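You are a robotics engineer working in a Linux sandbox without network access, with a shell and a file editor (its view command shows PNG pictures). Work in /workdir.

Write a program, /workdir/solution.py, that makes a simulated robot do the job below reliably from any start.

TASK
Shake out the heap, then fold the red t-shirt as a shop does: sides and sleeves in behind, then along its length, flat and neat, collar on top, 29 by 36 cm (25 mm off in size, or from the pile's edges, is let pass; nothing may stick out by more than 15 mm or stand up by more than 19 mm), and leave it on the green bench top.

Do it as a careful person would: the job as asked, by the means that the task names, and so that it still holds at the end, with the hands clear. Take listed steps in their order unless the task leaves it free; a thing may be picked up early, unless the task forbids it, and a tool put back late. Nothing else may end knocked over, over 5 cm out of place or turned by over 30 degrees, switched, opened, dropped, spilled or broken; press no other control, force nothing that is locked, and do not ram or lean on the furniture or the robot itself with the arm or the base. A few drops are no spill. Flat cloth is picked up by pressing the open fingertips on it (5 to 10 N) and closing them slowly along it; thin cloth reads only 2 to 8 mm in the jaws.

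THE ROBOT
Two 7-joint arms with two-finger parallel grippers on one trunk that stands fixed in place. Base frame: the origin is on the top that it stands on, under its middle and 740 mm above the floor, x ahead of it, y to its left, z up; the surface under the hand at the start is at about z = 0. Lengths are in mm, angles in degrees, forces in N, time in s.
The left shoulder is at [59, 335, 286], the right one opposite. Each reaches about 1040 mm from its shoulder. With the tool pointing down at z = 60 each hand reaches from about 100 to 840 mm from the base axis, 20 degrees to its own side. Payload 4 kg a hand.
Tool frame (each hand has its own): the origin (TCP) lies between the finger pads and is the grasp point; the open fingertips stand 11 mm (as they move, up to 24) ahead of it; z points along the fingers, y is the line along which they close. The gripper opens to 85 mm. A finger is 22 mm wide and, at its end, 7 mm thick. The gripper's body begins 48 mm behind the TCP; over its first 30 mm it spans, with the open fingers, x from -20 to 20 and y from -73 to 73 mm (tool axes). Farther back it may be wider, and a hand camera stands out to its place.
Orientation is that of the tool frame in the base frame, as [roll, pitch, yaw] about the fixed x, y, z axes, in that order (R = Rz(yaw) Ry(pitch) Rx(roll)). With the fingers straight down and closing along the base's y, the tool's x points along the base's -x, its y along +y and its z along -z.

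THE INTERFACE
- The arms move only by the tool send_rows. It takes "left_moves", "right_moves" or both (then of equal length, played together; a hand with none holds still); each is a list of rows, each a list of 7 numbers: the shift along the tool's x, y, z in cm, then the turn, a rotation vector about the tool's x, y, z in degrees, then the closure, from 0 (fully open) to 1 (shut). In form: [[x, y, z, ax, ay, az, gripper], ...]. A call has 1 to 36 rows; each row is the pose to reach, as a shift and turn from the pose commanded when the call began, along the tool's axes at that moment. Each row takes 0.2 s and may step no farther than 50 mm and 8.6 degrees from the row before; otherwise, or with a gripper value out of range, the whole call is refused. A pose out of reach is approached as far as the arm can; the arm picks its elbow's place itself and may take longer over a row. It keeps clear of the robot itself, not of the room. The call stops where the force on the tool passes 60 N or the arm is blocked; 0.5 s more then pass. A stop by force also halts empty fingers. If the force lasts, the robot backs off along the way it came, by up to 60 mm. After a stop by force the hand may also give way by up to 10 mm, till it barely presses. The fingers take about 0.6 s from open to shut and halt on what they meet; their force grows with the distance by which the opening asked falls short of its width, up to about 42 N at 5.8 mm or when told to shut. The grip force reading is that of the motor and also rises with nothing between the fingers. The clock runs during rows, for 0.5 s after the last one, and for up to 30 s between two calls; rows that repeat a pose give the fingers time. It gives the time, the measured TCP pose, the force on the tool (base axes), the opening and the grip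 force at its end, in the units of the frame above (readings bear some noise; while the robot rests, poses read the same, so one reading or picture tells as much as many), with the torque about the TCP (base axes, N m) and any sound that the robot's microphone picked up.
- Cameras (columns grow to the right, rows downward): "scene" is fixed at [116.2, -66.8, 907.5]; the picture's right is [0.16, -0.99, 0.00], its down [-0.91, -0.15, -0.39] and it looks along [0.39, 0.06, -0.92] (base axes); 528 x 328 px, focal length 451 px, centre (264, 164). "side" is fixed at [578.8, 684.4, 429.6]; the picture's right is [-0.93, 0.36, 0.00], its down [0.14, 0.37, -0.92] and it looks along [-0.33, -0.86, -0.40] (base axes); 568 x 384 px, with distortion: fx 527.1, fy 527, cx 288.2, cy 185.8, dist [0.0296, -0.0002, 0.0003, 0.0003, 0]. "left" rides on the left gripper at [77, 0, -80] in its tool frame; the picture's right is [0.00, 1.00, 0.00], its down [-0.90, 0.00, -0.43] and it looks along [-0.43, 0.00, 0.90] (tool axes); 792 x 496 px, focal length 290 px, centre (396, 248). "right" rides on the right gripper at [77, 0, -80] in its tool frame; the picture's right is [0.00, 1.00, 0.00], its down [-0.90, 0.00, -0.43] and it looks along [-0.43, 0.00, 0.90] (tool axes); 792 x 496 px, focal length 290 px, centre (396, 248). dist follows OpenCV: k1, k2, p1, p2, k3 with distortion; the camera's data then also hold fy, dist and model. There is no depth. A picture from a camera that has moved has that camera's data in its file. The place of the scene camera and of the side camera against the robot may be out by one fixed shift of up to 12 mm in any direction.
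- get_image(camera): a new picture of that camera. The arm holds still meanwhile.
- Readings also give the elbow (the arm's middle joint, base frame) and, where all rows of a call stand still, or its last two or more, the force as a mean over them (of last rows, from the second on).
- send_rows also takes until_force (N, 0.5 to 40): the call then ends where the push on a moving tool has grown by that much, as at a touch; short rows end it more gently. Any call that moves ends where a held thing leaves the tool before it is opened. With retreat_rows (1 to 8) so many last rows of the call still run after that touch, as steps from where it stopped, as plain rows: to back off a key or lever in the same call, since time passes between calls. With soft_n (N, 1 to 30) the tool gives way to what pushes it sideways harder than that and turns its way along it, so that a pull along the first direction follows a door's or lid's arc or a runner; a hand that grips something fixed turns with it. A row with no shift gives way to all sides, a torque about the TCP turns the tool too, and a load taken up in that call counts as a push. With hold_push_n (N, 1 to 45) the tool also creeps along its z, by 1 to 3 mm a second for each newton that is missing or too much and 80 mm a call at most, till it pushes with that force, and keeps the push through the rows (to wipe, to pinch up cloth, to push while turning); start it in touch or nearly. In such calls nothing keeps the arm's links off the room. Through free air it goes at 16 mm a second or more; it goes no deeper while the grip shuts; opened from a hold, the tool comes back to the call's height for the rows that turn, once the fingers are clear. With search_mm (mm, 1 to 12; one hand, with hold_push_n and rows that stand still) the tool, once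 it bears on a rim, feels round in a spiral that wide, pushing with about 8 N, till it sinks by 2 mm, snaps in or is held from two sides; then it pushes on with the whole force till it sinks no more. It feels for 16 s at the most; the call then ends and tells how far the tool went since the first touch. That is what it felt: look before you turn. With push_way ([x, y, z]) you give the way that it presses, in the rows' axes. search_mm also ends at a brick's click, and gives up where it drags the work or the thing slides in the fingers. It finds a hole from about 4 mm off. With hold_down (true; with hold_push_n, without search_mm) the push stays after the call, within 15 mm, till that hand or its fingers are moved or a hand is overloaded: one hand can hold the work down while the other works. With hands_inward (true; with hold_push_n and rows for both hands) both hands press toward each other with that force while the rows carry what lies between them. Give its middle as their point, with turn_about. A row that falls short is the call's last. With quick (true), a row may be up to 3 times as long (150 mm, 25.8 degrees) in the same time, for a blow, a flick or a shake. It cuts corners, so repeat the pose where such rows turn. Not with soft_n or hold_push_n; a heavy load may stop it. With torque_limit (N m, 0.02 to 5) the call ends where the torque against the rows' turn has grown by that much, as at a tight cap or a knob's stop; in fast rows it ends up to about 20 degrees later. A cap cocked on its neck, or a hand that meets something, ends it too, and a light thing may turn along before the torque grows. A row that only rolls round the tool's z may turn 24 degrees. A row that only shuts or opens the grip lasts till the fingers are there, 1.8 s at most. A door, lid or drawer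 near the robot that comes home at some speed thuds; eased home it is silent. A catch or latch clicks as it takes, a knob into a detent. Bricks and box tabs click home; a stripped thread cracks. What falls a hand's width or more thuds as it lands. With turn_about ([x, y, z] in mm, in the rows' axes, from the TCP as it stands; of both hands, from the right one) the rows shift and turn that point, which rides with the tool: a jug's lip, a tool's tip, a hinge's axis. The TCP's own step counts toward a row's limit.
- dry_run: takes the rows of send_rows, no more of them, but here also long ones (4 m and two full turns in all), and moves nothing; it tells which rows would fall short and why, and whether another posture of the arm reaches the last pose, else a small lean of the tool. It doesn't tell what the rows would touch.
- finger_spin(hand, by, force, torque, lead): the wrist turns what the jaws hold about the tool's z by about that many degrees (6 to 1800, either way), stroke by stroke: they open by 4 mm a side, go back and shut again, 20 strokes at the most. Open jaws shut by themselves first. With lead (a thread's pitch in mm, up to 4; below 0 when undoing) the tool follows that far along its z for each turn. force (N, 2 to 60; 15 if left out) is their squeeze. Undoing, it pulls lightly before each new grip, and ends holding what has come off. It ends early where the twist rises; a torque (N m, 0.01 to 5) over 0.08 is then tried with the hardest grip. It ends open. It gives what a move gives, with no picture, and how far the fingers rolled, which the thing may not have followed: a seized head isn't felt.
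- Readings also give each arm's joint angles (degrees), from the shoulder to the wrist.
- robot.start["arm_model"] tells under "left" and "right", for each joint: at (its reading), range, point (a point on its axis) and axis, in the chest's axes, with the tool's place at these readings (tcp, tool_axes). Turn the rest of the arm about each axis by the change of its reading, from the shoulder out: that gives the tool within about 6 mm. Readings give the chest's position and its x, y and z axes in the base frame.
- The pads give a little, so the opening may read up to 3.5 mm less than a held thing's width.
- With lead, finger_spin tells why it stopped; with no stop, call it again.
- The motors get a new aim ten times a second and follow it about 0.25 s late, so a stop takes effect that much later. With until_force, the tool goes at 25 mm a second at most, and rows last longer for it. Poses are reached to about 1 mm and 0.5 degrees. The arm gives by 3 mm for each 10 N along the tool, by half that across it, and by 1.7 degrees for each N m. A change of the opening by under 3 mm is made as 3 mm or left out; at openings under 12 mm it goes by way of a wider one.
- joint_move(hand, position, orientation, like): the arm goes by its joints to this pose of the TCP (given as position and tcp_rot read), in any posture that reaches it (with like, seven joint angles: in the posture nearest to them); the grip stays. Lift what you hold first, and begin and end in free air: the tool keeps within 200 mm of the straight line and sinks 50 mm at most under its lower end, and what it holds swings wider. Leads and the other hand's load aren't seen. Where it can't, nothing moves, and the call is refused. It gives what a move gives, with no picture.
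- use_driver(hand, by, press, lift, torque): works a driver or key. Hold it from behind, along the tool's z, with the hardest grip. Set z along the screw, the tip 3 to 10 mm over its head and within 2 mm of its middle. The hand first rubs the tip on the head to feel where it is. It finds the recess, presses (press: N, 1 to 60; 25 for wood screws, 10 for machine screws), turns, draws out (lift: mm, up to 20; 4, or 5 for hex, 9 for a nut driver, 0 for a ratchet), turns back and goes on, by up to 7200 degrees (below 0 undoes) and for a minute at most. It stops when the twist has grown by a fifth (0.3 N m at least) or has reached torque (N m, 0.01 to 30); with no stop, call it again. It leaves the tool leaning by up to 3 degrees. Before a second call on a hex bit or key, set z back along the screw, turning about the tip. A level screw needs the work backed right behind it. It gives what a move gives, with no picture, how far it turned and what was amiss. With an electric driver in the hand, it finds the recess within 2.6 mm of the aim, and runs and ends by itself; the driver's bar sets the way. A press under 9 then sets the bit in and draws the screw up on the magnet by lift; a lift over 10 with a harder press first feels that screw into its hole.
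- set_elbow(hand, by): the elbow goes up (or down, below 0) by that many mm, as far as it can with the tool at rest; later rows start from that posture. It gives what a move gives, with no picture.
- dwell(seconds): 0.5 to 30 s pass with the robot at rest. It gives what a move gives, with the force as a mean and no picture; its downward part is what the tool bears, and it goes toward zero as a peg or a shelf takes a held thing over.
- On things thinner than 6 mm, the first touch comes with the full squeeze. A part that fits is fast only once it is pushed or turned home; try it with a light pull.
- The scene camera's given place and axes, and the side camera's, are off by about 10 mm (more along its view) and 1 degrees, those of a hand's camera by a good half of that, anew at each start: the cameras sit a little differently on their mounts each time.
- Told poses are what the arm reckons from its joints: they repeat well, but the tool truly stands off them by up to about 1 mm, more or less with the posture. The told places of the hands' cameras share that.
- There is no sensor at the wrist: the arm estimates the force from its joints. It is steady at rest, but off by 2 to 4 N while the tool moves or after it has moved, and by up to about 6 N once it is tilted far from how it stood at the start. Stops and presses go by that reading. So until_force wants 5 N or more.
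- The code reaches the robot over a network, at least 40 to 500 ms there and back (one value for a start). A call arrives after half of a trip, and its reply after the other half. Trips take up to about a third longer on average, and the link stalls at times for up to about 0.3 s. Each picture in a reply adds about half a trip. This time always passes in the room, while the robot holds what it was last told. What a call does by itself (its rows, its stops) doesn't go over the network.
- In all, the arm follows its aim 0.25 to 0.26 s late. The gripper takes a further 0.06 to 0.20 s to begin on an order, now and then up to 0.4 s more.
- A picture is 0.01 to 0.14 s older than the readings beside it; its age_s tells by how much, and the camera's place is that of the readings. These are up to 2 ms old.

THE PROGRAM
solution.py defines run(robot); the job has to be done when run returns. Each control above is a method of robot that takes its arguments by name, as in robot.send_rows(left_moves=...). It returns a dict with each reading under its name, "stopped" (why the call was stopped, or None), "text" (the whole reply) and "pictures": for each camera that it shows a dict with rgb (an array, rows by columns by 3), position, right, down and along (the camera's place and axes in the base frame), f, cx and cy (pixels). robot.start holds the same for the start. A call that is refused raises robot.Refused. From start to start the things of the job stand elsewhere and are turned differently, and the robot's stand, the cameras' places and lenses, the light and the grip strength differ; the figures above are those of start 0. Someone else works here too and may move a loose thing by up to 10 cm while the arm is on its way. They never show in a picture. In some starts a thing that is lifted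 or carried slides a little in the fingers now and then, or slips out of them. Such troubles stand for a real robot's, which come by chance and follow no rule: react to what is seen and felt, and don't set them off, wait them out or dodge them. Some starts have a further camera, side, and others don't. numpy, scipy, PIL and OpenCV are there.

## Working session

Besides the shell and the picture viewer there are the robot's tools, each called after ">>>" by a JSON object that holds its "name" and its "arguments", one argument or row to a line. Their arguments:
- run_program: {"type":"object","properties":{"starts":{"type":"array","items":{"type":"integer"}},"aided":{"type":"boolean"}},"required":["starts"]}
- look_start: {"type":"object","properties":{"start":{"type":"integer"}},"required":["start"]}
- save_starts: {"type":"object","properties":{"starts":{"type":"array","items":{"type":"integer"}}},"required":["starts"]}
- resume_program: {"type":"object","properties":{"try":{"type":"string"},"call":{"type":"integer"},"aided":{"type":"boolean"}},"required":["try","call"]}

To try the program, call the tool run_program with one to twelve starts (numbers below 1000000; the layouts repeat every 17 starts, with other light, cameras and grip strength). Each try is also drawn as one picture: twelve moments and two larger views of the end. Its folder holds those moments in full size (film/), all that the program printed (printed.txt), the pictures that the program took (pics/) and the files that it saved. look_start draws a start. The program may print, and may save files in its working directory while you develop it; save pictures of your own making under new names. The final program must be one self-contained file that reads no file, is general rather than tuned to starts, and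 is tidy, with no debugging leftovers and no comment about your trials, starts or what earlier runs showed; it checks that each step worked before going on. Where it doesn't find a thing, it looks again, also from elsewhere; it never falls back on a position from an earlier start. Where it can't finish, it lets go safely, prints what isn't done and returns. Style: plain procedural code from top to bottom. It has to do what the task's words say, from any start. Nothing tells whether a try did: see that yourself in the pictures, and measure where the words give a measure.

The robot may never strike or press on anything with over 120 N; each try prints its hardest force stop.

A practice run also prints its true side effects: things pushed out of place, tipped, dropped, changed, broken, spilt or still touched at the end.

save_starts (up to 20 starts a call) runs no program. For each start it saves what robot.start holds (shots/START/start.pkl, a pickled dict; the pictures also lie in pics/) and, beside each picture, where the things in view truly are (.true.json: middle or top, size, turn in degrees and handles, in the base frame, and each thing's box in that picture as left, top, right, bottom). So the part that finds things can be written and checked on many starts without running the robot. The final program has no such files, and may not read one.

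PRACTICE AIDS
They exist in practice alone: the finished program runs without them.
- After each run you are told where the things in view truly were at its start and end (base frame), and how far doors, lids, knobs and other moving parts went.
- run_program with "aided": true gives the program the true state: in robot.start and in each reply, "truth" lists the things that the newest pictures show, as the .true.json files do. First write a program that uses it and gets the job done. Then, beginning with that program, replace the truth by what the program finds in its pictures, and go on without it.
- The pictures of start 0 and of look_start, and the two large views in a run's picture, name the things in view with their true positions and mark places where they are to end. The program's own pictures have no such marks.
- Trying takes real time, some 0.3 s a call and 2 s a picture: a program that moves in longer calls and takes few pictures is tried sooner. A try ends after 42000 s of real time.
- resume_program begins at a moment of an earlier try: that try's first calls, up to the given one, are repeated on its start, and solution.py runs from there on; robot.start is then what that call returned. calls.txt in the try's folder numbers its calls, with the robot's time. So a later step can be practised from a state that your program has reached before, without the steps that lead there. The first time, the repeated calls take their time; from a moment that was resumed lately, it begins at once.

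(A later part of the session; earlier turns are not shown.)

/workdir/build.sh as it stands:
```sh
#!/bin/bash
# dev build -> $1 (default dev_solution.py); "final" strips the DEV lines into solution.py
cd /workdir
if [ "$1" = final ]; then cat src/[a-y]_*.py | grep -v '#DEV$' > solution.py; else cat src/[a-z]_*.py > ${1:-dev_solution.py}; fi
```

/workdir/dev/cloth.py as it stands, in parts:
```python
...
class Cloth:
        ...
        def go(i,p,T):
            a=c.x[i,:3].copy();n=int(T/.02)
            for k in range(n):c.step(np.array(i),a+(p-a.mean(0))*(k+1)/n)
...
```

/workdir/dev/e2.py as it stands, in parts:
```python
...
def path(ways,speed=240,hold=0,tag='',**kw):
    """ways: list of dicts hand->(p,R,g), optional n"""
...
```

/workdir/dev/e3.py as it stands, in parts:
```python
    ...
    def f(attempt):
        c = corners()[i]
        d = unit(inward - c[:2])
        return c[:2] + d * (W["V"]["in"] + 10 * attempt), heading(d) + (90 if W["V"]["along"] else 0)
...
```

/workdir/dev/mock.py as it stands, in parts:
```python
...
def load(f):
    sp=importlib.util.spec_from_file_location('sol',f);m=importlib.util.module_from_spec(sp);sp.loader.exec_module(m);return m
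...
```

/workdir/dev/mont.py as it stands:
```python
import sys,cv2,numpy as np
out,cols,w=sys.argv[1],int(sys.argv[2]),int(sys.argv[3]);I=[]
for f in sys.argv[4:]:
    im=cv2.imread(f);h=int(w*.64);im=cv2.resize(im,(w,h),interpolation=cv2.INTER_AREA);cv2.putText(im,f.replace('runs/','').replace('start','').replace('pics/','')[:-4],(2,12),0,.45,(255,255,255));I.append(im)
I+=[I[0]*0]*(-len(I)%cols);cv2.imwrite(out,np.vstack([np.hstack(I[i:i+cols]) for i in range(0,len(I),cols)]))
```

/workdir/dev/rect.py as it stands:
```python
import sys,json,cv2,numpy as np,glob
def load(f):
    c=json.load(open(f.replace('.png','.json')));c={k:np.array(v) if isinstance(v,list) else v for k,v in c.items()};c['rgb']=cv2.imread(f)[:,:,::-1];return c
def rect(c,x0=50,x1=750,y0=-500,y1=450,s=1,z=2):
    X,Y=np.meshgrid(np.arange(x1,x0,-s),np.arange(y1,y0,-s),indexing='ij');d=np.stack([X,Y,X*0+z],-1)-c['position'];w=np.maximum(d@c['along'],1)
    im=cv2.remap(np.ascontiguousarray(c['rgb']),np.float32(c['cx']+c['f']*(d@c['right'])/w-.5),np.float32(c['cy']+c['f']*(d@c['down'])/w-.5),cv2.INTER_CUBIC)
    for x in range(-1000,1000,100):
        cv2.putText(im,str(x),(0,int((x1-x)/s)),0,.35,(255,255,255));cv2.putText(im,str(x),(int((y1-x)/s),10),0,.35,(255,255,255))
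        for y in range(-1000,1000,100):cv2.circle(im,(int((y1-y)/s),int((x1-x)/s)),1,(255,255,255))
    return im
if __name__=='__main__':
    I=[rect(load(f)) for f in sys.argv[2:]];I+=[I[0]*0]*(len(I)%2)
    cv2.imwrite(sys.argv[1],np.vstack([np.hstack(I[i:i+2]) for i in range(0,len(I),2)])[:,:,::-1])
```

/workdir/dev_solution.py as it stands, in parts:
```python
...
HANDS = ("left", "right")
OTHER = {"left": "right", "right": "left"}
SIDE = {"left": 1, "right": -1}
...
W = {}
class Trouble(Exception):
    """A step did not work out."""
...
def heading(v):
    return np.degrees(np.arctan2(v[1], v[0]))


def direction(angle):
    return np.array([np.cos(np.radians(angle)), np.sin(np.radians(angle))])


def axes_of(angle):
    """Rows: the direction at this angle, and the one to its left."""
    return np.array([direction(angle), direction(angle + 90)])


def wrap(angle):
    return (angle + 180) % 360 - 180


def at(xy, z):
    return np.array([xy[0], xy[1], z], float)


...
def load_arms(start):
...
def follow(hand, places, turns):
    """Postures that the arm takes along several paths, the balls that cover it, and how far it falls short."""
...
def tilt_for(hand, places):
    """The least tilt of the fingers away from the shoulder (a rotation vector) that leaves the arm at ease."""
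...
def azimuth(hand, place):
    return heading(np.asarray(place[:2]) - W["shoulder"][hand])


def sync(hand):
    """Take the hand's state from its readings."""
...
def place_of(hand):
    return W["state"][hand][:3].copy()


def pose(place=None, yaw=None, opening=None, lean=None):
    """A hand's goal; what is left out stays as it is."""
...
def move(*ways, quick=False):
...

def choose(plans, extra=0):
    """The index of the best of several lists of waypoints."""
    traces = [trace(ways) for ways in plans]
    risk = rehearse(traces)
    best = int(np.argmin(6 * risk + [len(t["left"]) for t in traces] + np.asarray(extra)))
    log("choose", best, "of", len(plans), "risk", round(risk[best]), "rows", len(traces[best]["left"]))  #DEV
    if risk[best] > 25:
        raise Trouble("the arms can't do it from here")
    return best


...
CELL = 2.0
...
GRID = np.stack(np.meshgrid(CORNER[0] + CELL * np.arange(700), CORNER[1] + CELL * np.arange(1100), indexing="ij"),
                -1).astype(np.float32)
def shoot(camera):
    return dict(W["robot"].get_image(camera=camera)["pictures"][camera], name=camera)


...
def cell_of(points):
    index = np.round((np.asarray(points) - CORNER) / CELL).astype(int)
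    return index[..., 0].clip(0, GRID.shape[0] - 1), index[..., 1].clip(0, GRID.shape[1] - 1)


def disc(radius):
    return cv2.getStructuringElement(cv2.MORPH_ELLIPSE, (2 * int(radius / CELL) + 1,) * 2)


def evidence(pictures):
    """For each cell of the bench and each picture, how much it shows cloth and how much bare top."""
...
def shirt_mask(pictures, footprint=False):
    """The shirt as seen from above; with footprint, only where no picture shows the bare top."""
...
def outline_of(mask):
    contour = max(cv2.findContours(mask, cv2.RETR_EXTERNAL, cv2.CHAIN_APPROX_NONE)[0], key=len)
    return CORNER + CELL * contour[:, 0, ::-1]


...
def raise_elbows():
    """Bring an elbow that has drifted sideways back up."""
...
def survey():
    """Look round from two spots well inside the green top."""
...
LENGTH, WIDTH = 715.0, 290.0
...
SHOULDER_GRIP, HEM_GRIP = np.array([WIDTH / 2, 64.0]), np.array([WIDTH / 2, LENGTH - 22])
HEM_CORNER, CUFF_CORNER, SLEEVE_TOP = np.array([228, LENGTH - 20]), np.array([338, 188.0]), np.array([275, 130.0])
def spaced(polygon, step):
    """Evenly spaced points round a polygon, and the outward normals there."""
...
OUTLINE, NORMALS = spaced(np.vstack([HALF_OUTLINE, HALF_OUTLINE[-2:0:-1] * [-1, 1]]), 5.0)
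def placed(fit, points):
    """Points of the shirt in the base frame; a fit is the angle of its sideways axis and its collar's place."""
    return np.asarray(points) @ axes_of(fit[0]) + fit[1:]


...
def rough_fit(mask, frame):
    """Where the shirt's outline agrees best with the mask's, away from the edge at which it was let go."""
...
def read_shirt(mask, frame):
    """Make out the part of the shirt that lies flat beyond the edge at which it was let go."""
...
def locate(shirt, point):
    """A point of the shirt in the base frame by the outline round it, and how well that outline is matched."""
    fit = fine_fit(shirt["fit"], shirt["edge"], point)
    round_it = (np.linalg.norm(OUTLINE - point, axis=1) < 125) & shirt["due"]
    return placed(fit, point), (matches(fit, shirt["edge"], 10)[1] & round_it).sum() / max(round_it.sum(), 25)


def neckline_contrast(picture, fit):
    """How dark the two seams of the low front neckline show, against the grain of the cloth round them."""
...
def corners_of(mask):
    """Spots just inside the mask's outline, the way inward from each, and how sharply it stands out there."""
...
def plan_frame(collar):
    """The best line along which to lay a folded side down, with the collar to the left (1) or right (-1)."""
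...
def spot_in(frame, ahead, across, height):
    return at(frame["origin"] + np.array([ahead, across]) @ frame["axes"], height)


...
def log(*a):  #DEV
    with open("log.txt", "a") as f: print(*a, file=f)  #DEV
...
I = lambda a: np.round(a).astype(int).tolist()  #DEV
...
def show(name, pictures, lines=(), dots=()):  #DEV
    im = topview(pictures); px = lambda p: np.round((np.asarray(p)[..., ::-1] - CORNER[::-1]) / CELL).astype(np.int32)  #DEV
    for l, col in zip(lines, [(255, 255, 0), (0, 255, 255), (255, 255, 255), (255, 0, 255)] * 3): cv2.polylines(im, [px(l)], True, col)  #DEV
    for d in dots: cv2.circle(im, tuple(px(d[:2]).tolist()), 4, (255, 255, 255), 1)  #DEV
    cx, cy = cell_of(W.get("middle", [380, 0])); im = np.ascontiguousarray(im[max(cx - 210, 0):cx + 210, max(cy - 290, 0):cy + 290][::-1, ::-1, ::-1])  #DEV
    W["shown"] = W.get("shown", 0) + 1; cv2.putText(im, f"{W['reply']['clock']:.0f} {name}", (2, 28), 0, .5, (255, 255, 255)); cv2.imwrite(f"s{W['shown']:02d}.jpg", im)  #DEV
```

```bash
cd /workdir && ./build.sh && cat > dev/t6.py <<'E'
import sys,os;sys.path.insert(0,'/workdir/dev')
from mock import *
import rect
os.chdir('/workdir/loc/t');m=load('/workdir/dev_solution.py');W=m.W
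out=[]
for s,fs in ((9,('050_left','051_right')),(11,('051_left','052_right'))):
    W.update(cast={},fix={},reply={'clock':0},middle=[450,0]);W['area']=W['top']=m.GRID[...,0]<735
    P=[dict(rect.load(f'/workdir/runs/007_start{s}/pics/{f}.png'),name=f[4:]) for f in fs]
    t=time.time();mask=m.shirt_mask(P);t1=time.time()
    frame=dict(origin=np.array([650,-30.]),angle=180,axes=m.axes_of(180))
    sh=m.read_shirt(mask,frame);print(s,W['cast'],t1-t,time.time()-t1,sh and sh['share'])
    fit=m.rough_fit(mask,frame) if sh is None else sh['fit']
    sp,inw,sharp=m.corners_of(mask);k=[i for i in range(len(sharp)) if sharp[i]==np.take(sharp,range(i-6,i+7),mode='wrap').max() and sharp[i]>.1];print(sp[k].round(),sharp[k].round(2))
    m.show('',P,[m.outline_of(mask),m.placed(fit,m.OUTLINE)],sp[k]);out.append(cv2.imread(f"s{W['shown']:02d}.jpg"))
cv2.imwrite('/workdir/v/a.png',np.hstack(out))
E
python3 dev/t6.py; tail -2 loc/t/log.txt
```

```text
9 {'left': (np.float32(-0.23259111), np.float32(-0.25970215)), 'right': (np.float32(-0.25488636), np.float32(-0.20530611))} 0.10703659057617188 0.274674654006958 0.7285714285714285
[[ 456. -243.]
 [ 579. -401.]
 [ 613. -398.]
 [ 625. -343.]
 [ 619.  261.]
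 [ 574.  292.]
 [ 296.  -13.]] [0.32 0.24 0.24 0.17 0.26 0.43 0.28]
11 {'left': (np.float32(-0.1819666), np.float32(-0.25200388)), 'right': (np.float32(-0.21404122), np.float32(-0.22256237))} 0.09623908996582031 0.27543187141418457 0.8775510204081632
[[ 392. -252.]
 [ 523. -325.]
 [ 640. -338.]
 [ 662. -311.]
 [ 638.  264.]
 [ 615.  306.]
 [ 559.  318.]
 [ 401.  133.]
 [ 330.   64.]
 [ 240.   22.]] [0.28 0.32 0.36 0.26 0.25 0.19 0.16 0.29 0.13 0.37]
fit [333, 523, -319] matched 765 of 1050 edge 1188
fit [331, 444, -308] matched 1075 of 1225 edge 1308
```

View /workdir/v/a.png

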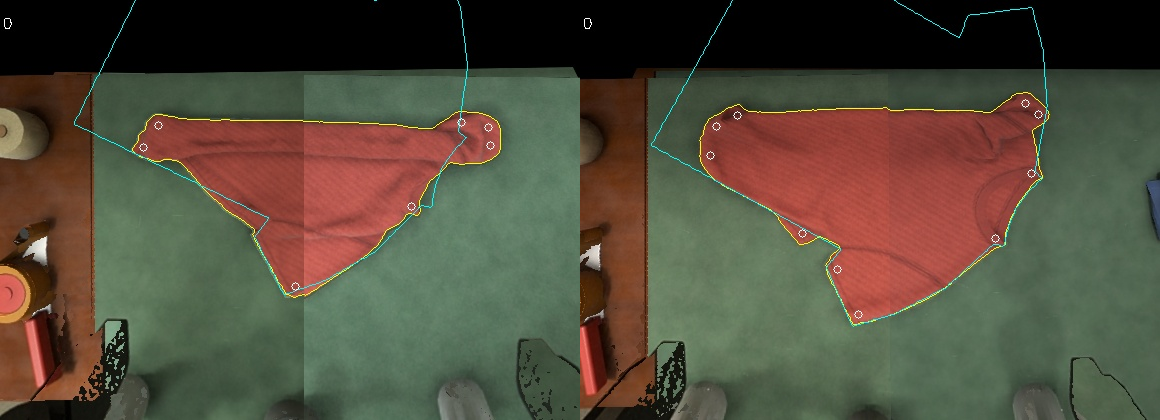

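```bash
cd /workdir && cat >> src/c_shirt.py <<'E'


def plan_lane():
    """A free line across the bench that both hands reach well, along which to draw the shirt out."""
    origins = np.array(list(itertools.product(range(200, 620, 20), range(-400, 480, 20))), float)
    found = []
    for angle in W["bench"]["angle"] * np.array([0, 0.25, 0.5, 0.75, 1]):
        line = origins[:, None] + np.arange(-400, 401, 100)[:, None] * direction(angle + 90)
        cost = np.maximum(190 - W["room"][cell_of(line)], 0).mean(1) + 0.05 * np.abs(origins[:, 1])
        for hand, part in (("left", line[:, 2:]), ("right", line[:, :-2])):
            cost += 0.5 * np.maximum(np.abs(np.linalg.norm(part - W["shoulder"][hand], axis=-1) - 500) - 130, 0).max(1)
        found.append((cost.min(), dict(origin=origins[cost.argmin()], angle=angle, axes=axes_of(angle))))
    log("lane", [(round(c), I(f["origin"])) for c, f in found])  #DEV
    return min(found, key=lambda f: f[0])[1]
E
cat > src/d_hands.py <<'E'


# ---------------------------------------------------------------- handling cloth

HOVER, JAWS, HANG_HEIGHT = 110.0, 42.0, 590.0


def holds(hand):
    return W["state"][hand][4] == 0 and W["reply"][hand + "_gripper_width"] > 1


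def carry(*ways, quick=False):
    """Move with cloth in hand, and make sure that it is still there."""
    holders = [hand for hand in HANDS if holds(hand)]
    move(*ways, quick=quick)
    if not all(holds(hand) for hand in holders):
        raise Trouble("the cloth slipped out")


def travel(goal):
    """Take the hands to their goals, together or one after the other."""
    plans = [[goal]] + [[{hand: goal[hand]}, goal] for hand in HANDS]
    move(*plans[choose(plans)])


def both(frame, ahead, height, span, yaws=None):
    return {hand: pose(spot_in(frame, ahead, SIDE[hand] * span / 2, height), yaws and yaws[hand]) for hand in HANDS}


def perch(frame, hand, across, height):
    """A pose over the bench, camera inward, in which the arm is well stretched and the hand is clear of the wall."""
    spots = np.array([spot_in(frame, ahead, across, height) for ahead in range(-100, 460, 10)])
    reach = np.linalg.norm(spots[:, :2] - W["shoulder"][hand], axis=1)
    gap = W["bench"]["wall"] - spots[:, :2] @ W["bench"]["axes"][0]
    off = np.linalg.norm(spots[:, :2] - W["middle"], axis=1)
    best = np.argmin(np.abs(reach - 470) + 5 * np.maximum(130 - gap, 0) + 0.9 * off)
    return pose(spots[best], frame["angle"] - SIDE[hand] * 90, 85, (0, 0))


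def look(frame, shift=0):
    """Pictures from both hands, high over the bench."""
    W["middle"] = spot_in(frame, 260, shift, 0)[:2]
    travel({hand: perch(frame, hand, shift + SIDE[hand] * 205, 450) for hand in HANDS})
    raise_elbows()
    return [shoot(hand) for hand in HANDS]


def pitched(hand, spot, yaw, pitch):
    """The lean with which both fingertips meet the bench together."""
    tilt, axis = tilt_for(hand, at(spot, 0)[None])[0], direction(yaw + 90)
    return axis * (tilt @ axis + pitch) - tilt


def reach_for(choices, costs, then):
    """Bring open hands over one of several sets of grips (by hand: a spot, and the line of the pleat to be pinched).

    The wrists are turned so that the ways given by then(choice, yaws) can follow. Gives the choice and the yaws.
    """
    for pitches, leaders, limit in (((0,), (None,), 0), ((0, 12, -12), (None,) + HANDS, 25)):
        plans, notes, extra = [], [], []
        for k, grips in enumerate(choices):
            for flips in itertools.product((0, 180), repeat=len(grips)):
                yaws = {hand: azimuth(hand, spot) + wrap(line + flip - azimuth(hand, spot))
                        for (hand, (spot, line)), flip in zip(grips.items(), flips)}
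                rest = [{hand: pose(at(grips[hand][0], 0)) for hand in grips}] + then(k, yaws)
                for leans, leader in itertools.product(itertools.product(pitches, repeat=len(grips)), leaders):
                    if leader is None or len(grips) == 2:
                        over = {hand: pose(at(spot, HOVER), yaws[hand], JAWS, pitched(hand, spot, yaws[hand], pitch))
                                for (hand, (spot, _)), pitch in zip(grips.items(), leans)}
                        ways = [{leader: over[leader]}, over] if leader else [over]
                        plans.append(ways + rest)
                        notes.append((k, yaws, ways))
                        extra.append(costs[k] + np.abs(leans).sum() / 3)
        best = choose(plans, extra, limit)
        if best is not None:
            move(*notes[best][2])
            return notes[best][:2]
    raise Trouble("the arms can't do it from here")


def check_unmoved(spots, mask):
    """From just above, see that the cloth still lies as it did."""
    inner, outer = cv2.erode(mask, disc(12)) > 0, cv2.dilate(mask, disc(70)) == 0
    for hand, spot in spots.items():
        cloth, bare = [e[0] > 0.5 for e in evidence([shoot(hand)])]
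        near = np.linalg.norm(GRID - np.float32(spot), axis=-1) < 130
        gone, come = (bare & inner & near).sum(), (cloth & outer & near & W["top"]).sum()
        log("unmoved", hand, gone, come, (inner & near).sum())  #DEV
        if gone * CELL ** 2 > 1500 or come * CELL ** 2 > 3000:
            raise Trouble("the shirt has moved")


def pinch(spots, height=0.0, sweep=(0, 0)):
    """Press the open fingertips on the cloth, close them slowly along it and lift a little.

    With sweep, the finger on that side stays in place and the other one does all the gathering.
    """
    for attempt in range(3):
        opening, z = JAWS + 12 * attempt, height - 1.5 * attempt
        ends = {hand: spot + np.multiply(sweep, JAWS / 2) for hand, spot in spots.items()}

        def way(width, lift, rows=1):
            return dict({hand: pose(at(end - np.multiply(sweep, width / 2), z + lift), opening=width)
                         for hand, end in ends.items()}, rows=rows)

        closing = [way(opening * share, 0.2 * (k % 2)) for k, share in enumerate((0.8, 0.6, 0.4, 0.2, 0, 0, 0))]
        move(way(opening, 20, 1 + attempt), way(opening, 0.2, 2), *closing, way(0, 16, 2))
        spots = {hand: spot for hand, spot in spots.items() if not holds(hand)}
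        if not spots:
            return
    raise Trouble("the fingers caught no cloth")


def shake(*hands):
    tops = {hand: place_of(hand) for hand in hands}
    carry(*[dict({hand: pose(top - [0, 0, dip]) for hand, top in tops.items()}, speed=600)
            for dip in (110, 0, 110, 0, 0, 0)], quick=True)


def stretch(frame, ahead, span):
    """Draw the hands apart till the cloth between them is taut; gives the span at which it just isn't."""
    def pull():
        return np.subtract(W["reply"]["right_force"], W["reply"]["left_force"])[:2] @ frame["axes"][1]

    slack = pull()
    while pull() - slack < 6 and span < 860:
        span += 30
        carry(both(frame, ahead, HANG_HEIGHT, span))
        log("stretch", round(span), round(pull() - slack, 1))  #DEV
    return span - 35


def laying(frame, span):
    """The ways by which hanging cloth is laid down toward the robot and let go."""
    depth = frame["depth"]
    low = both(frame, 0, 8, span)
    for hand in HANDS:
        low[hand][5:] = 0
    release, rise = both(frame, -10, 9, span), both(frame, -10, HOVER, span)
    for hand in HANDS:
        release[hand][4] = 38
    return [both(frame, depth, HANG_HEIGHT - 30, span), both(frame, depth, depth - 40, span),
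            both(frame, 80, 40, span), dict(low, speed=130), dict(release, rows=4), rise]


def let_go():
    """Lower whatever is held onto the bench, open the hands and lift them clear."""
    for hand in HANDS:
        sync(hand)
    holders = [hand for hand in HANDS if holds(hand)]
    if any(place_of(hand)[2] > HOVER for hand in holders):
        goal = {hand: perch(W["lane"], hand, SIDE[hand] * 450, 330) for hand in HANDS if hand not in holders}
        for hand in holders:
            goal[hand] = pose(spot_in(W["lane"], 0, SIDE[hand] * 140, 60), azimuth(hand, W["lane"]["origin"]), 0, (0, 0))
        travel(goal)
    move(dict({hand: pose(place_of(hand) + [0, 0, 4], opening=60) for hand in HANDS}, rows=4),
         {hand: pose(at(place_of(hand), max(place_of(hand)[2] + 20, 200)), lean=(0, 0)) for hand in HANDS})
E
cat > src/e_steps.py <<'E'


# ---------------------------------------------------------------- shaking out

def peaks_of(merit, count):
    """The best few local peaks of a merit round an outline."""
    round_it = np.max([np.roll(merit, k) for k in range(-7, 8)], axis=0)
    peaks = np.nonzero(merit == round_it)[0]
    return peaks[np.argsort(-merit[peaks])[:count]]


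def take_heap(mask):
    """Pinch a corner that stands out of the heap; gives the hand."""
    lane = W["lane"]
    spots, inward, sharpness = corners_of(mask)
    merit = sharpness - np.maximum(70 - W["room"][cell_of(spots)], 0) / 100
    choices, costs = [], []
    for k, hand in itertools.product(peaks_of(merit, 4), HANDS):
        choices.append({hand: (spots[k], inward[k])})
        costs.append(0.1 * abs(np.linalg.norm(spots[k] - W["shoulder"][hand]) - 450) - 100 * merit[k])
    hand = next(iter(choices[np.argmin(costs)]))
    costs = [cost for cost, grips in zip(costs, choices) if hand in grips]
    choices = [grips for grips in choices if hand in grips]
    travel({hand: pose(at(place_of(hand), 330), lean=(0, 0)),
            OTHER[hand]: perch(lane, OTHER[hand], -SIDE[hand] * 450, 330)})
    k, _ = reach_for(choices, costs, lambda k, yaws: [])
    spot = {hand: choices[k][hand][0]}
    check_unmoved(spot, mask)
    pinch(spot, 3.0)
    return hand


def take_tail(holder):
    """Shake the shirt from one hand, draw it out along the lane, and pinch its far end with the other hand."""
    lane, hand, side = W["lane"], OTHER[holder], SIDE[holder]
    top, end = spot_in(lane, 0, -side * 110, 860), spot_in(lane, 0, side * 420, 300)
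    carry({holder: pose(at(place_of(holder), max(place_of(holder)[2], 300))),
           hand: perch(lane, hand, -side * 450, 330)},
          {holder: pose(top, azimuth(holder, top), lean=(0, 0))})
    shake(holder)
    carry({holder: pose(end, azimuth(holder, end))})
    W["middle"] = lane["origin"]
    carry({hand: perch(lane, hand, -side * 100, 330)})
    picture = shoot(hand)
    mask = shirt_mask([picture])
    if mask is None:
        raise Trouble("the shirt's end is not in view")
    spots, inward, sharpness = corners_of(mask)
    merit = (end[:2] - spots) @ lane["axes"][1] * side + 250 * sharpness
    k = merit.argmax()
    show("tail", [picture], [outline_of(mask)], [spots[k]])  #DEV
    line = heading(end[:2] - spots[k])
    reach_for([{hand: (spots[k], line + np.clip(wrap(inward[k] - line), -50, 50))}], [0], lambda k, yaws: [])
    check_unmoved({hand: spots[k]}, mask)
    pinch({hand: spots[k]}, 1.0)
    return np.linalg.norm(place_of(hand) - place_of(holder))


def shake_out(mask):
    """Work from end to end of the shirt till it hangs by two far corners, and lay it down; gives where."""
    lane = W["lane"]
    holder = take_heap(mask) if mask is not None else next(hand for hand in HANDS if holds(hand))
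    for turn in range(4):
        span = take_tail(holder)
        thin = W["reply"][holder + "_gripper_width"] < 5.5
        log("chord", round(span), thin)  #DEV
        if span > (560 if turn == 0 else 430) and (thin or turn > 0):
            frame = min(W["frames"].values(), key=lambda f: f["cost"])
            ahead = frame["depth"] - 130
            yaws = {hand: frame["angle"] - SIDE[hand] * 80 for hand in HANDS}
            hang = both(frame, ahead, HANG_HEIGHT, span - 50, yaws)
            for hand in HANDS:
                hang[hand][5:] = 0
            carry(hang, both(frame, ahead, HANG_HEIGHT, span - 10))
            span = stretch(frame, ahead, span - 10)
            if span > 560 or turn == 3:
                carry(both(frame, ahead, HANG_HEIGHT, span - 25))
                shake(*HANDS)
                move(*laying(frame, span))
                return frame
        hand = OTHER[holder]
        low = {holder: pose(spot_in(lane, 0, SIDE[holder] * 220, 160)),
               hand: pose(spot_in(lane, 0, SIDE[hand] * 110, 200), lean=(0, 0))}
        move(low, {holder: pose(place_of(holder) * 0 + low[holder][:3] + [0, 0, 5], opening=70), "rows": 3})
        holder = hand
    raise Trouble("no two far corners were found")


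# ---------------------------------------------------------------- folding

def hang_by_side(shirt, mask):
    """Lift the shirt by the line of a side fold, shake it and lay it down on its other face; gives where."""
    spots, _, sharpness = corners_of(mask)

    def corner_near(point):
        return spots[np.argmin(np.linalg.norm(spots - placed(shirt["fit"], point), axis=1) - 150 * sharpness)]

    options = []
    for side in (1, -1):
        (top, top_seen), (hem, hem_seen) = [locate(shirt, p * [side, 1]) for p in (SHOULDER_GRIP, HEM_GRIP)]
        exact = min(top_seen, hem_seen) > 0.5
        if top_seen <= 0.5:
            top = corner_near(CUFF_CORNER * [side, 1])
        if hem_seen <= 0.5:
            hem = corner_near(HEM_CORNER * [side, 1])
        collar = -side
        frame = W["frames"][collar]
        line = heading((top - hem) * collar)
        turn = wrap(frame["angle"] + 90 - line)
        log("side", side, round(top_seen, 2), round(hem_seen, 2), "turn", round(turn))  #DEV
        if np.linalg.norm(top - hem) > 300 and abs(turn) < 125:
            options.append((top_seen + hem_seen - abs(turn) / 150, dict(zip(HANDS[::collar], (top, hem))), exact, frame,
                            line, turn))
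    if not options:
        raise Trouble("no side of the shirt lies open")
    _, grips, exact, frame, line, turn = max(options, key=lambda option: option[0])
    span = HEM_GRIP[1] - SHOULDER_GRIP[1] if exact else np.linalg.norm(grips["left"] - grips["right"])
    ahead = frame["depth"] - 130

    def lifting(yaws):
        hang = both(frame, ahead, HANG_HEIGHT, span - 40, {hand: yaws[hand] + turn for hand in HANDS})
        for hand in HANDS:
            hang[hand][5:] = 0
        return [hang, both(frame, ahead, HANG_HEIGHT, span - 10)]

    show("hang", W["pictures"], [outline_of(mask), placed(shirt["fit"], OUTLINE)], grips.values())  #DEV
    _, yaws = reach_for([{hand: (spot, line) for hand, spot in grips.items()}], [0],
                        lambda k, yaws: lifting(yaws) + laying(frame, span))
    check_unmoved(grips, mask)
    pinch(grips)
    carry(*lifting(yaws))
    shake(*HANDS)
    span = span + 8 if exact else stretch(frame, ahead, span - 10)
    move(*laying(frame, span))
    return frame


def folded_edge(shirt, frame):
    """If one side lies folded in as it should: which side is still open, and the two ends of the folded edge."""
    fit = shirt["fit"]
    side = np.sign(direction(fit[0]) @ frame["axes"][0])
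    across, down = ((shirt["near"] - fit[1:]) @ axes_of(fit[0]).T).T
    middle = (down > 90) & (down < LENGTH - 40)
    if middle.sum() < 70:
        return None
    edge = np.polyfit(down[middle], across[middle], 1)
    ends = np.array([(np.polyval(edge, d), d) for d in (SHOULDER_GRIP[1], HEM_GRIP[1])])
    off, bow = ends[:, 0] * side + WIDTH / 2, np.abs(across - np.polyval(edge, down))[middle].max()
    log("edge", I(off), "bow", round(bow), "share", round(shirt["share"], 2))  #DEV
    if shirt["share"] < 0.8 or np.abs(off).max() > 22 or np.ptp(off) > 22 or bow > 14:
        return None
    return side, placed(fit, ends), off.mean()


def fold_over(spots, way, hinge, layers, mask):
    """Pinch cloth at two spots and lay it over a hinge line, which lies this far along the way."""
    held = np.array(spots) + way * JAWS / 2
    radii = hinge - held @ way
    rest = 5 + 2 * layers

    def arc(order):
        def stage(share, beyond, heights, opening=None, **pace):
            return dict({hand: pose(at(held[k] + way * (share * radii[k] + beyond), heights[k]), opening=opening)
                         for k, hand in enumerate(order)}, **pace)

        top = stage(1, 0, 0.9 * radii, speed=200)
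        for hand in HANDS:
            top[hand][5:] = 0
        return [top, stage(2, -25, [rest + 18] * 2, speed=160), stage(2, 0, [rest] * 2, rows=2),
                stage(2, 10, [rest] * 2, JAWS, rows=4), stage(2, 60, [rest + 4] * 2, rows=3),
                stage(2, 70, [HOVER] * 2)]

    orders = [HANDS, HANDS[::-1]]
    if abs((spots[0] - spots[1])[1]) > 400:
        orders = [orders[int(spots[0][1] < spots[1][1])]]
    choices = [{hand: (spot, heading(way) + 90) for hand, spot in zip(order, spots)} for order in orders]
    show("fold", W["pictures"], [outline_of(mask)], list(spots) + list(held + 2 * radii[:, None] * way))  #DEV
    k, _ = reach_for(choices, [0] * len(choices), lambda k, yaws: arc(orders[k]))
    grips = dict(zip(orders[k], spots))
    check_unmoved(grips, mask)
    pinch(grips, (layers - 2) * 1.2, way)
    move(*arc(orders[k]))


def fold_side(shirt, edge, mask):
    """Fold the open side and its sleeve in, parallel to the folded one."""
    side, ends, off = edge
    way = direction(heading(ends[1] - ends[0]) + 90 * side)
    spots = [locate(shirt, point * [side, 1])[0] for point in (SLEEVE_TOP, HEM_CORNER)]
    fold_over(spots, way, ends[0] @ way - WIDTH + off / 2, 2, mask)


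def measure(mask, toward):
    """The box round the folded shirt: its axes (the first one nearest to toward), the outline in them, its bounds."""
    points = spaced(outline_of(mask), 4.0)[0]
    angles = heading(toward) + np.arange(-20, 20, 0.25)
    angle = min(angles, key=lambda a: np.prod(np.diff(np.percentile(points @ axes_of(a).T, [6, 94], axis=0), axis=0)))
    points = points @ axes_of(angle).T
    return axes_of(angle), points, np.percentile(points, [6, 94], axis=0)


def fold_length(mask, down):
    """Lay the collar end over onto the hem."""
    axes, points, (low, high) = measure(mask, down)
    log("strip", I(high - low), I(low - points.min(0)), I(points.max(0) - high))  #DEV
    spots = []
    for across in (low[1] + 30, high[1] - 30):
        spots.append(np.array([points[np.abs(points[:, 1] - across) < 8, 0].min() + JAWS / 2, across]) @ axes)
    fold_over(spots, axes[0], (points[:, 0].min() + high[0]) / 2, 4, mask)


# ---------------------------------------------------------------- the job

def run(robot):
    W.update(robot=robot, reply=robot.start, cast={}, fix={})
    load_arms(robot.start)
    pictures = survey()
    W["lane"] = plan_lane()
    W["frames"] = {collar: plan_frame(collar) for collar in (1, -1)}
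    frame, stage, down = W["frames"][1], "heap", None
    W["middle"] = W["lane"]["origin"]
    for attempt in range(12):
        try:
            if W["reply"]["clock"] > 230: break  #DEV
            W["pictures"] = pictures = pictures or look(frame)
            mask = shirt_mask(pictures, footprint=stage == "heap")
            if mask is None:
                raise Trouble("the shirt is not in view")
            log("=====", stage, W["reply"]["clock"])  #DEV
            show(stage, pictures, [outline_of(mask)]) if stage in ("heap", "pile") else None  #DEV
            if stage == "pile":
                axes, points, (low, high) = measure(mask, down)
                log("pile", I(high - low), I(low - points.min(0)), I(points.max(0) - high))  #DEV
                return
            shirt = read_shirt(mask, frame) if stage in ("spread", "hung") else None
            edge = folded_edge(shirt, frame) if shirt and stage == "hung" else None
            if shirt: log("neck", [round(neckline_contrast(p, shirt["fit"]), 2) for p in pictures])  #DEV
            if stage == "strip":
                fold_length(mask, down)
                stage = "pile"
            elif edge:
                fold_side(shirt, edge, mask)
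                stage, down = "strip", direction(shirt["fit"][0] + 90)
            elif shirt:
                frame, stage = hang_by_side(shirt, mask), "hung"
            else:
                show("no fit", pictures, [outline_of(mask)]) if stage != "heap" else None  #DEV
                stage = "heap"
                frame, stage = shake_out(shirt_mask(pictures, footprint=True)), "spread"
        except Trouble as trouble:
            log("TROUBLE", trouble)  #DEV
            let_go()
        pictures = None
E
python3 - <<'E'
import re
p='/workdir/src/a_motion.py';s=open(p).read()
s=s.replace('''def choose(plans, extra=0):
    """The index of the best of several lists of waypoints."""''','''def choose(plans, extra=0, limit=25):
    """The index of the best of several lists of waypoints; None if none is free enough."""''')
s=s.replace('''    if risk[best] > 25:
        raise Trouble("the arms can't do it from here")
    return best''','''    return best if risk[best] <= limit else None''')
open(p,'w').write(s)
p='/workdir/src/d_hands.py';s=open(p).read()
s=s.replace("move(*plans[choose(plans)])","move(*plans[choose(plans) or 0])")
open(p,'w').write(s)
E
./build.sh && (timeout 560 python3 dev/mock.py dev_solution.py 0 1 > loc/o1.txt 2>&1 & timeout 560 python3 dev/mock.py dev_solution.py 5 2 > loc/o2.txt 2>&1; wait; tail -30 loc/o1.txt loc/o2.txt; grep -v '^    ' loc/0_1/log.txt | cut -c1-160)
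```

```text
perch {'left': array([522.85964392, 248.3853565 ]), 'right': array([ 530., -330.])}
#survey:467 rows 27 clock 6.1 dt 6.1 real -0 miss 0  
#survey:472 rows 11 clock 9.0 dt 2.9 real 0 miss 0  
#survey:472 rows 22 clock 14.5 dt 5.5 real 0 miss 0  
#survey:472 rows 11 clock 17.8 dt 3.3 real 0 miss 0  
bench [0.0, -42.9, 737.04, -839.02, 438.65, -4.45, -5.01, -1.67, 0.02, 0.09, 0.22, 1.67, -3.33, 1.57, -0.16, -0.62, -0.28] [465 918 174 528] 1.27
lane [(21, [420, 0]), (21, [420, 0]), (21, [420, 0]), (21, [420, 0]), (21, [420, 0])]
frame 1 {'cost': 14, 'origin': [180, -175], 'angle': 0, 'depth': 500}
frame -1 {'cost': 14, 'origin': [180, -175], 'angle': 0, 'depth': 500}
===== heap 17.8
choose 0 of 3 risk 0 rows 13
#travel:690 rows 13 clock 23.7 dt 5.9 real 3 miss 0  
choose 1 of 8 risk 0 rows 11
#reach_for:743 rows 8 clock 26.0 dt 2.3 real 1 miss 0  
unmoved left 0 0 4681
#pinch:774 rows 13 clock 29.5 dt 3.5 real 5 miss 0  
#carry:682 rows 24 clock 35.0 dt 5.5 real 5 miss 0  
#carry:682 rows 6 clock 36.9 dt 1.9 real 1 miss 1 {'quick': True} 
#carry:682 rows 17 clock 41.0 dt 4.1 real 3 miss 0  
#carry:682 rows 8 clock 43.3 dt 2.3 real 2 miss 0  
TROUBLE the shirt's end is not in view
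choose 0 of 3 risk 0 rows 8
#travel:690 rows 8 clock 45.8 dt 2.5 real 3 miss 0  
#let_go:823 rows 7 clock 47.9 dt 2.1 real 2 miss 0  
choose 0 of 3 risk 0 rows 7
#travel:690 rows 7 clock 50.0 dt 2.1 real 2 miss 0  
===== heap 50.0
choose 0 of 3 risk 0 rows 3
#travel:690 rows 3 clock 52.0 dt 2.0 real 0 miss 0  
choose 3 of 8 risk 0 rows 8
#reach_for:743 rows 5 clock 53.7 dt 1.7 real 0 miss 0  
unmoved left 0 0 3621
#pinch:774 rows 13 clock 57.2 dt 3.5 real 4 miss 0  
#carry:682 rows 21 clock 62.1 dt 4.9 real 4 miss 0  
#carry:682 rows 6 clock 64.0 dt 1.9 real 1 miss 0 {'quick': True} 
#carry:682 rows 17 clock 68.1 dt 4.1 real 3 miss 0  
#carry:682 rows 8 clock 70.4 dt 2.3 real 2 miss 0  
choose 0 of 2 risk 0 rows 9
#reach_for:743 rows 6 clock 72.6 dt 2.2 real 2 miss 0  
unmoved right 0 0 2572
#pinch:774 rows 13 clock 76.1 dt 3.5 real 3 miss 0  
chord 509 True
#shake_out:908 rows 9 clock 78.6 dt 2.5 real 2 miss 0  
#carry:682 rows 29 clock 85.1 dt 6.5 real 5 miss 0  
#carry:682 rows 6 clock 87.0 dt 1.9 real 2 miss 0 {'quick': True} 
#carry:682 rows 17 clock 91.1 dt 4.1 real 3 miss 0  
#carry:682 rows 8 clock 93.4 dt 2.3 real 3 miss 0  
choose 0 of 2 risk 0 rows 8
#reach_for:743 rows 5 clock 95.5 dt 2.1 real 3 miss 1  
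unmoved left 0 0 3277
#pinch:774 rows 13 clock 99.0 dt 3.5 real 4 miss 1  
chord 515 True
#carry:682 rows 15 clock 102.7 dt 3.7 real 4 miss 0  
#carry:682 rows 1 clock 103.6 dt 0.9 real 1 miss 1  
stretch 535 -2.0
#carry:682 rows 1 clock 104.5 dt 0.9 real 1 miss 1  
stretch 565 -0.6
#carry:682 rows 1 clock 105.4 dt 0.9 real 1 miss 1  
stretch 595 0.3
#carry:682 rows 1 clock 106.3 dt 0.9 real 1 miss 1  
stretch 625 1.7
#carry:682 rows 1 clock 107.2 dt 0.9 real 1 miss 1  
stretch 655 -0.0
#carry:682 rows 1 clock 108.1 dt 0.9 real 1 miss 1  
stretch 685 1.3
#carry:682 rows 1 clock 109.0 dt 0.9 real 1 miss 1  
stretch 715 6.9
#carry:682 rows 1 clock 109.9 dt 0.9 real 1 miss 0  
#carry:682 rows 6 clock 111.8 dt 1.9 real 2 miss 1 {'quick': True} 
#shake_out:903 rows 30 clock 118.5 dt 6.7 real 6 miss 1  
choose 0 of 3 risk 0 rows 11
#travel:690 rows 11 clock 121.4 dt 2.9 real 2 miss 0  
elbow right [-30, 23, -43, 56, 17, 100, 84] [-3, 18, 5, 57, -2, 98, 98] 123.1
===== spread 123.1
fit [156, 289, 180] matched 885 of 1050 edge 1224
neck [np.float32(2.44), 0]
side 1 0.0 0.0 turn -180
side -1 0.81 0.36 turn 20
choose 2 of 4 risk 4 rows 60
choose 30 of 108 risk 0 rows 77
#reach_for:743 rows 28 clock 131.6 dt 10.2 real 2 miss 1  
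unmoved left 3 0 7566
unmoved right 399 0 3085
TROUBLE the shirt has moved
#let_go:823 rows 6 clock 134.4 dt 2.8 real 0 miss 0  
choose 0 of 3 risk 0 rows 28
#travel:690 rows 28 clock 140.7 dt 6.3 real 0 miss 0  
elbow right [3, 18, 15, 57, -5, 98, 100] [-4, 18, 3, 57, -1, 98, 97] 142.4
===== spread 142.4
fit [156, 289, 180] matched 885 of 1050 edge 1218
neck [np.float32(2.44), 0]
side 1 0.0 0.0 turn -180
side -1 0.81 0.36 turn 19
choose 2 of 4 risk 4 rows 60
choose 30 of 108 risk 0 rows 76
#reach_for:743 rows 27 clock 150.8 dt 10.1 real 2 miss 0  
unmoved left 3 0 7560
unmoved right 340 0 3301
#pinch:774 rows 13 clock 154.5 dt 3.7 real 4 miss 1  
#carry:682 rows 16 clock 158.5 dt 4.0 real 4 miss 1  
#carry:682 rows 6 clock 160.4 dt 1.9 real 2 miss 1 {'quick': True} 
#carry:682 rows 1 clock 161.3 dt 0.9 real 1 miss 1  
stretch 609 1.8
#carry:682 rows 1 clock 162.2 dt 0.9 real 1 miss 1  
stretch 639 19.2
#hang_by_side:958 rows 30 clock 168.9 dt 6.7 real 6 miss 0  
choose 0 of 3 risk 0 rows 25
#travel:690 rows 25 clock 174.6 dt 5.7 real 0 miss 0  
elbow left [54, 18, 23, 58, -8, 99, 56] [42, 18, 4, 58, -1, 98, 51] 176.3
elbow right [2, 18, 14, 57, -5, 98, 100] [-4, 18, 5, 57, -2, 98, 97] 178.0
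===== hung 178.0
fit [185, 297, 210] matched 1460 of 1465 edge 1572
edge [0, -135] bow 39 share 1.0
neck [np.float32(0.17), 0]
side 1 0.2 0.72 turn 172
side -1 1.0 1.0 turn -4
choose 2 of 4 risk 0 rows 55
#reach_for:743 rows 8 clock 181.3 dt 6.7 real 1 miss 0  
unmoved left 0 0 7124
unmoved right 0 0 6523
#pinch:774 rows 13 clock 185.0 dt 3.7 real 3 miss 0  
#carry:682 rows 14 clock 188.5 dt 3.5 real 3 miss 0  
#carry:682 rows 6 clock 190.4 dt 1.9 real 2 miss 0 {'quick': True} 
#hang_by_side:958 rows 30 clock 197.1 dt 6.7 real 6 miss 0  
choose 0 of 3 risk 0 rows 11
#travel:690 rows 11 clock 200.0 dt 2.9 real 0 miss 0  
elbow left [51, 18, 19, 58, -6, 99, 55] [42, 18, 4, 57, -2, 98, 51] 201.7
===== hung 201.7
fit [178, 304, 202] matched 1350 of 1405 edge 1464
edge [9, 13] bow 6 share 0.96
neck [np.float32(3.16), 0]
choose 1 of 4 risk 0 rows 31
#reach_for:743 rows 8 clock 205.0 dt 5.0 real 1 miss 0  
unmoved left 0 0 6363
unmoved right 0 0 3718
#pinch:774 rows 13 clock 208.7 dt 3.7 real 4 miss 0  
#fold_over:1006 rows 20 clock 213.4 dt 4.7 real 5 miss 1  
choose 0 of 3 risk 0 rows 9
#travel:690 rows 9 clock 215.9 dt 2.5 real 0 miss 0  
elbow left [48, 18, 13, 58, -4, 98, 54] [42, 18, 3, 57, -1, 98, 51] 217.6
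===== strip 217.6
strip [699, 285] [14, 2] [7, 2]
choose 5 of 8 risk 36 rows 53
choose 135 of 216 risk 36 rows 53
TROUBLE the arms can't do it from here
#let_go:823 rows 5 clock 221.6 dt 5.7 real 2 miss 0  
choose 0 of 3 risk 0 rows 1
#travel:690 rows 1 clock 222.5 dt 0.9 real 0 miss 0  
===== strip 222.5
strip [699, 285] [14, 3] [7, 2]
choose 5 of 8 risk 37 rows 53
choose 135 of 216 risk 37 rows 53
TROUBLE the arms can't do it from here
#let_go:823 rows 5 clock 226.4 dt 3.9 real 2 miss 0  
choose 0 of 3 risk 0 rows 1
#travel:690 rows 1 clock 227.3 dt 0.9 real 0 miss 0  
===== strip 227.3
strip [699, 285] [14, 2] [7, 2]
choose 5 of 8 risk 37 rows 52
choose 135 of 216 risk 37 rows 52
TROUBLE the arms can't do it from here
#let_go:823 rows 5 clock 231.3 dt 4.0 real 2 miss 0  tail: option used in invalid context -- 3
```

```bash
cd /workdir && cat loc/o1.txt loc/o2.txt; grep -E '^(=====|TROUBLE|chord|fit|edge|side|strip|pile|neck|unmoved)' loc/5_2/log.txt | cut -c1-120; python3 dev/mont.py v/a.png 4 440 loc/0_1/s*.jpg
```

```text
27.1 left holds 8 at [61.0, 631.0, 0.0] spread [67.0, 363.0]
54.8 left holds 6 at [9.0, 681.0, -1.0] spread [104.0, 36.0]
73.7 right holds 3 at [226.0, 21.0, -1.0] spread [37.0, 41.0]
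96.6 left holds 7 at [-120.0, 672.0, 0.0] spread [74.0, 51.0]
152.1 left holds 6 at [166.0, 647.0, -0.0] spread [48.0, 17.0]
152.1 right holds 8 at [226.0, 19.0, -0.0] spread [49.0, 48.0]
182.6 left holds 5 at [-140.0, 648.0, 0.0] spread [36.0, 21.0]
182.6 right holds 5 at [-141.0, 16.0, 0.0] spread [36.0, 20.0]
206.3 left holds 3 at [270.0, 582.0, 0.0] spread [24.0, 0.0]
206.3 right holds 3 at [227.0, 7.0, -1.0] spread [37.0, 20.0]
clock 231 awake 131 compute 15.7 real 144
27.4 left holds 6 at [342.0, 523.0, 0.0] spread [21.0, 36.0]
46.6 right holds 4 at [-199.0, 10.0, 1.0] spread [47.0, 20.0]
80.3 left holds 4 at [-144.0, 644.0, 0.0] spread [36.0, 0.0]
80.3 right holds 4 at [-223.0, 0.0, 0.0] spread [47.0, 0.0]
109.3 left holds 5 at [140.0, 648.0, -0.0] spread [36.0, 21.0]
109.3 right holds 4 at [144.0, 20.0, 0.0] spread [36.0, 0.0]
133.1 left holds 3 at [-270.0, 582.0, -0.0] spread [24.0, 0.0]
133.1 right holds 3 at [-226.0, 22.0, 0.0] spread [37.0, 4.0]
clock 182 awake 83 compute 24.0 real 115
===== heap 18.2
unmoved left 0 0 3838
unmoved right 0 0 3451
chord 581 True
===== spread 73.9
fit [141, 475, 152] matched 1295 of 1295 edge 1416
neck [np.float32(0.18), 0]
side 1 1.0 0.0 turn -158
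side -1 1.0 0.24 turn 37
unmoved left 0 0 7179
unmoved right 0 0 2323
===== hung 103.5
fit [191, 248, 252] matched 1485 of 1485 edge 1602
edge [5, -133] bow 28 share 1.0
neck [np.float32(3.19), 0]
side 1 0.2 0.88 turn 172
side -1 1.0 1.0 turn -6
unmoved left 0 0 7131
unmoved right 0 0 6573
===== hung 128.5
fit [185, 257, 226] matched 1420 of 1420 edge 1542
edge [9, 2] bow 5 share 1.0
neck [np.float32(0.24), 0]
unmoved left 0 0 6350
unmoved right 0 0 3845
===== strip 144.4
strip [699, 287] [17, 6] [12, 3]
TROUBLE the arms can't do it from here
===== strip 149.4
strip [698, 287] [16, 6] [12, 2]
TROUBLE the arms can't do it from here
===== strip 154.2
strip [698, 286] [17, 6] [12, 3]
TROUBLE the arms can't do it from here
===== strip 159.0
strip [699, 287] [17, 6] [12, 2]
TROUBLE the arms can't do it from here
===== strip 163.8
strip [698, 287] [18, 6] [12, 3]
TROUBLE the arms can't do it from here
===== strip 168.6
strip [698, 287] [17, 6] [12, 2]
TROUBLE the arms can't do it from here
===== strip 173.4
strip [700, 286] [17, 6] [11, 3]
TROUBLE the arms can't do it from here
===== strip 178.4
strip [699, 287] [17, 6] [11, 3]
TROUBLE the arms can't do it from here
```

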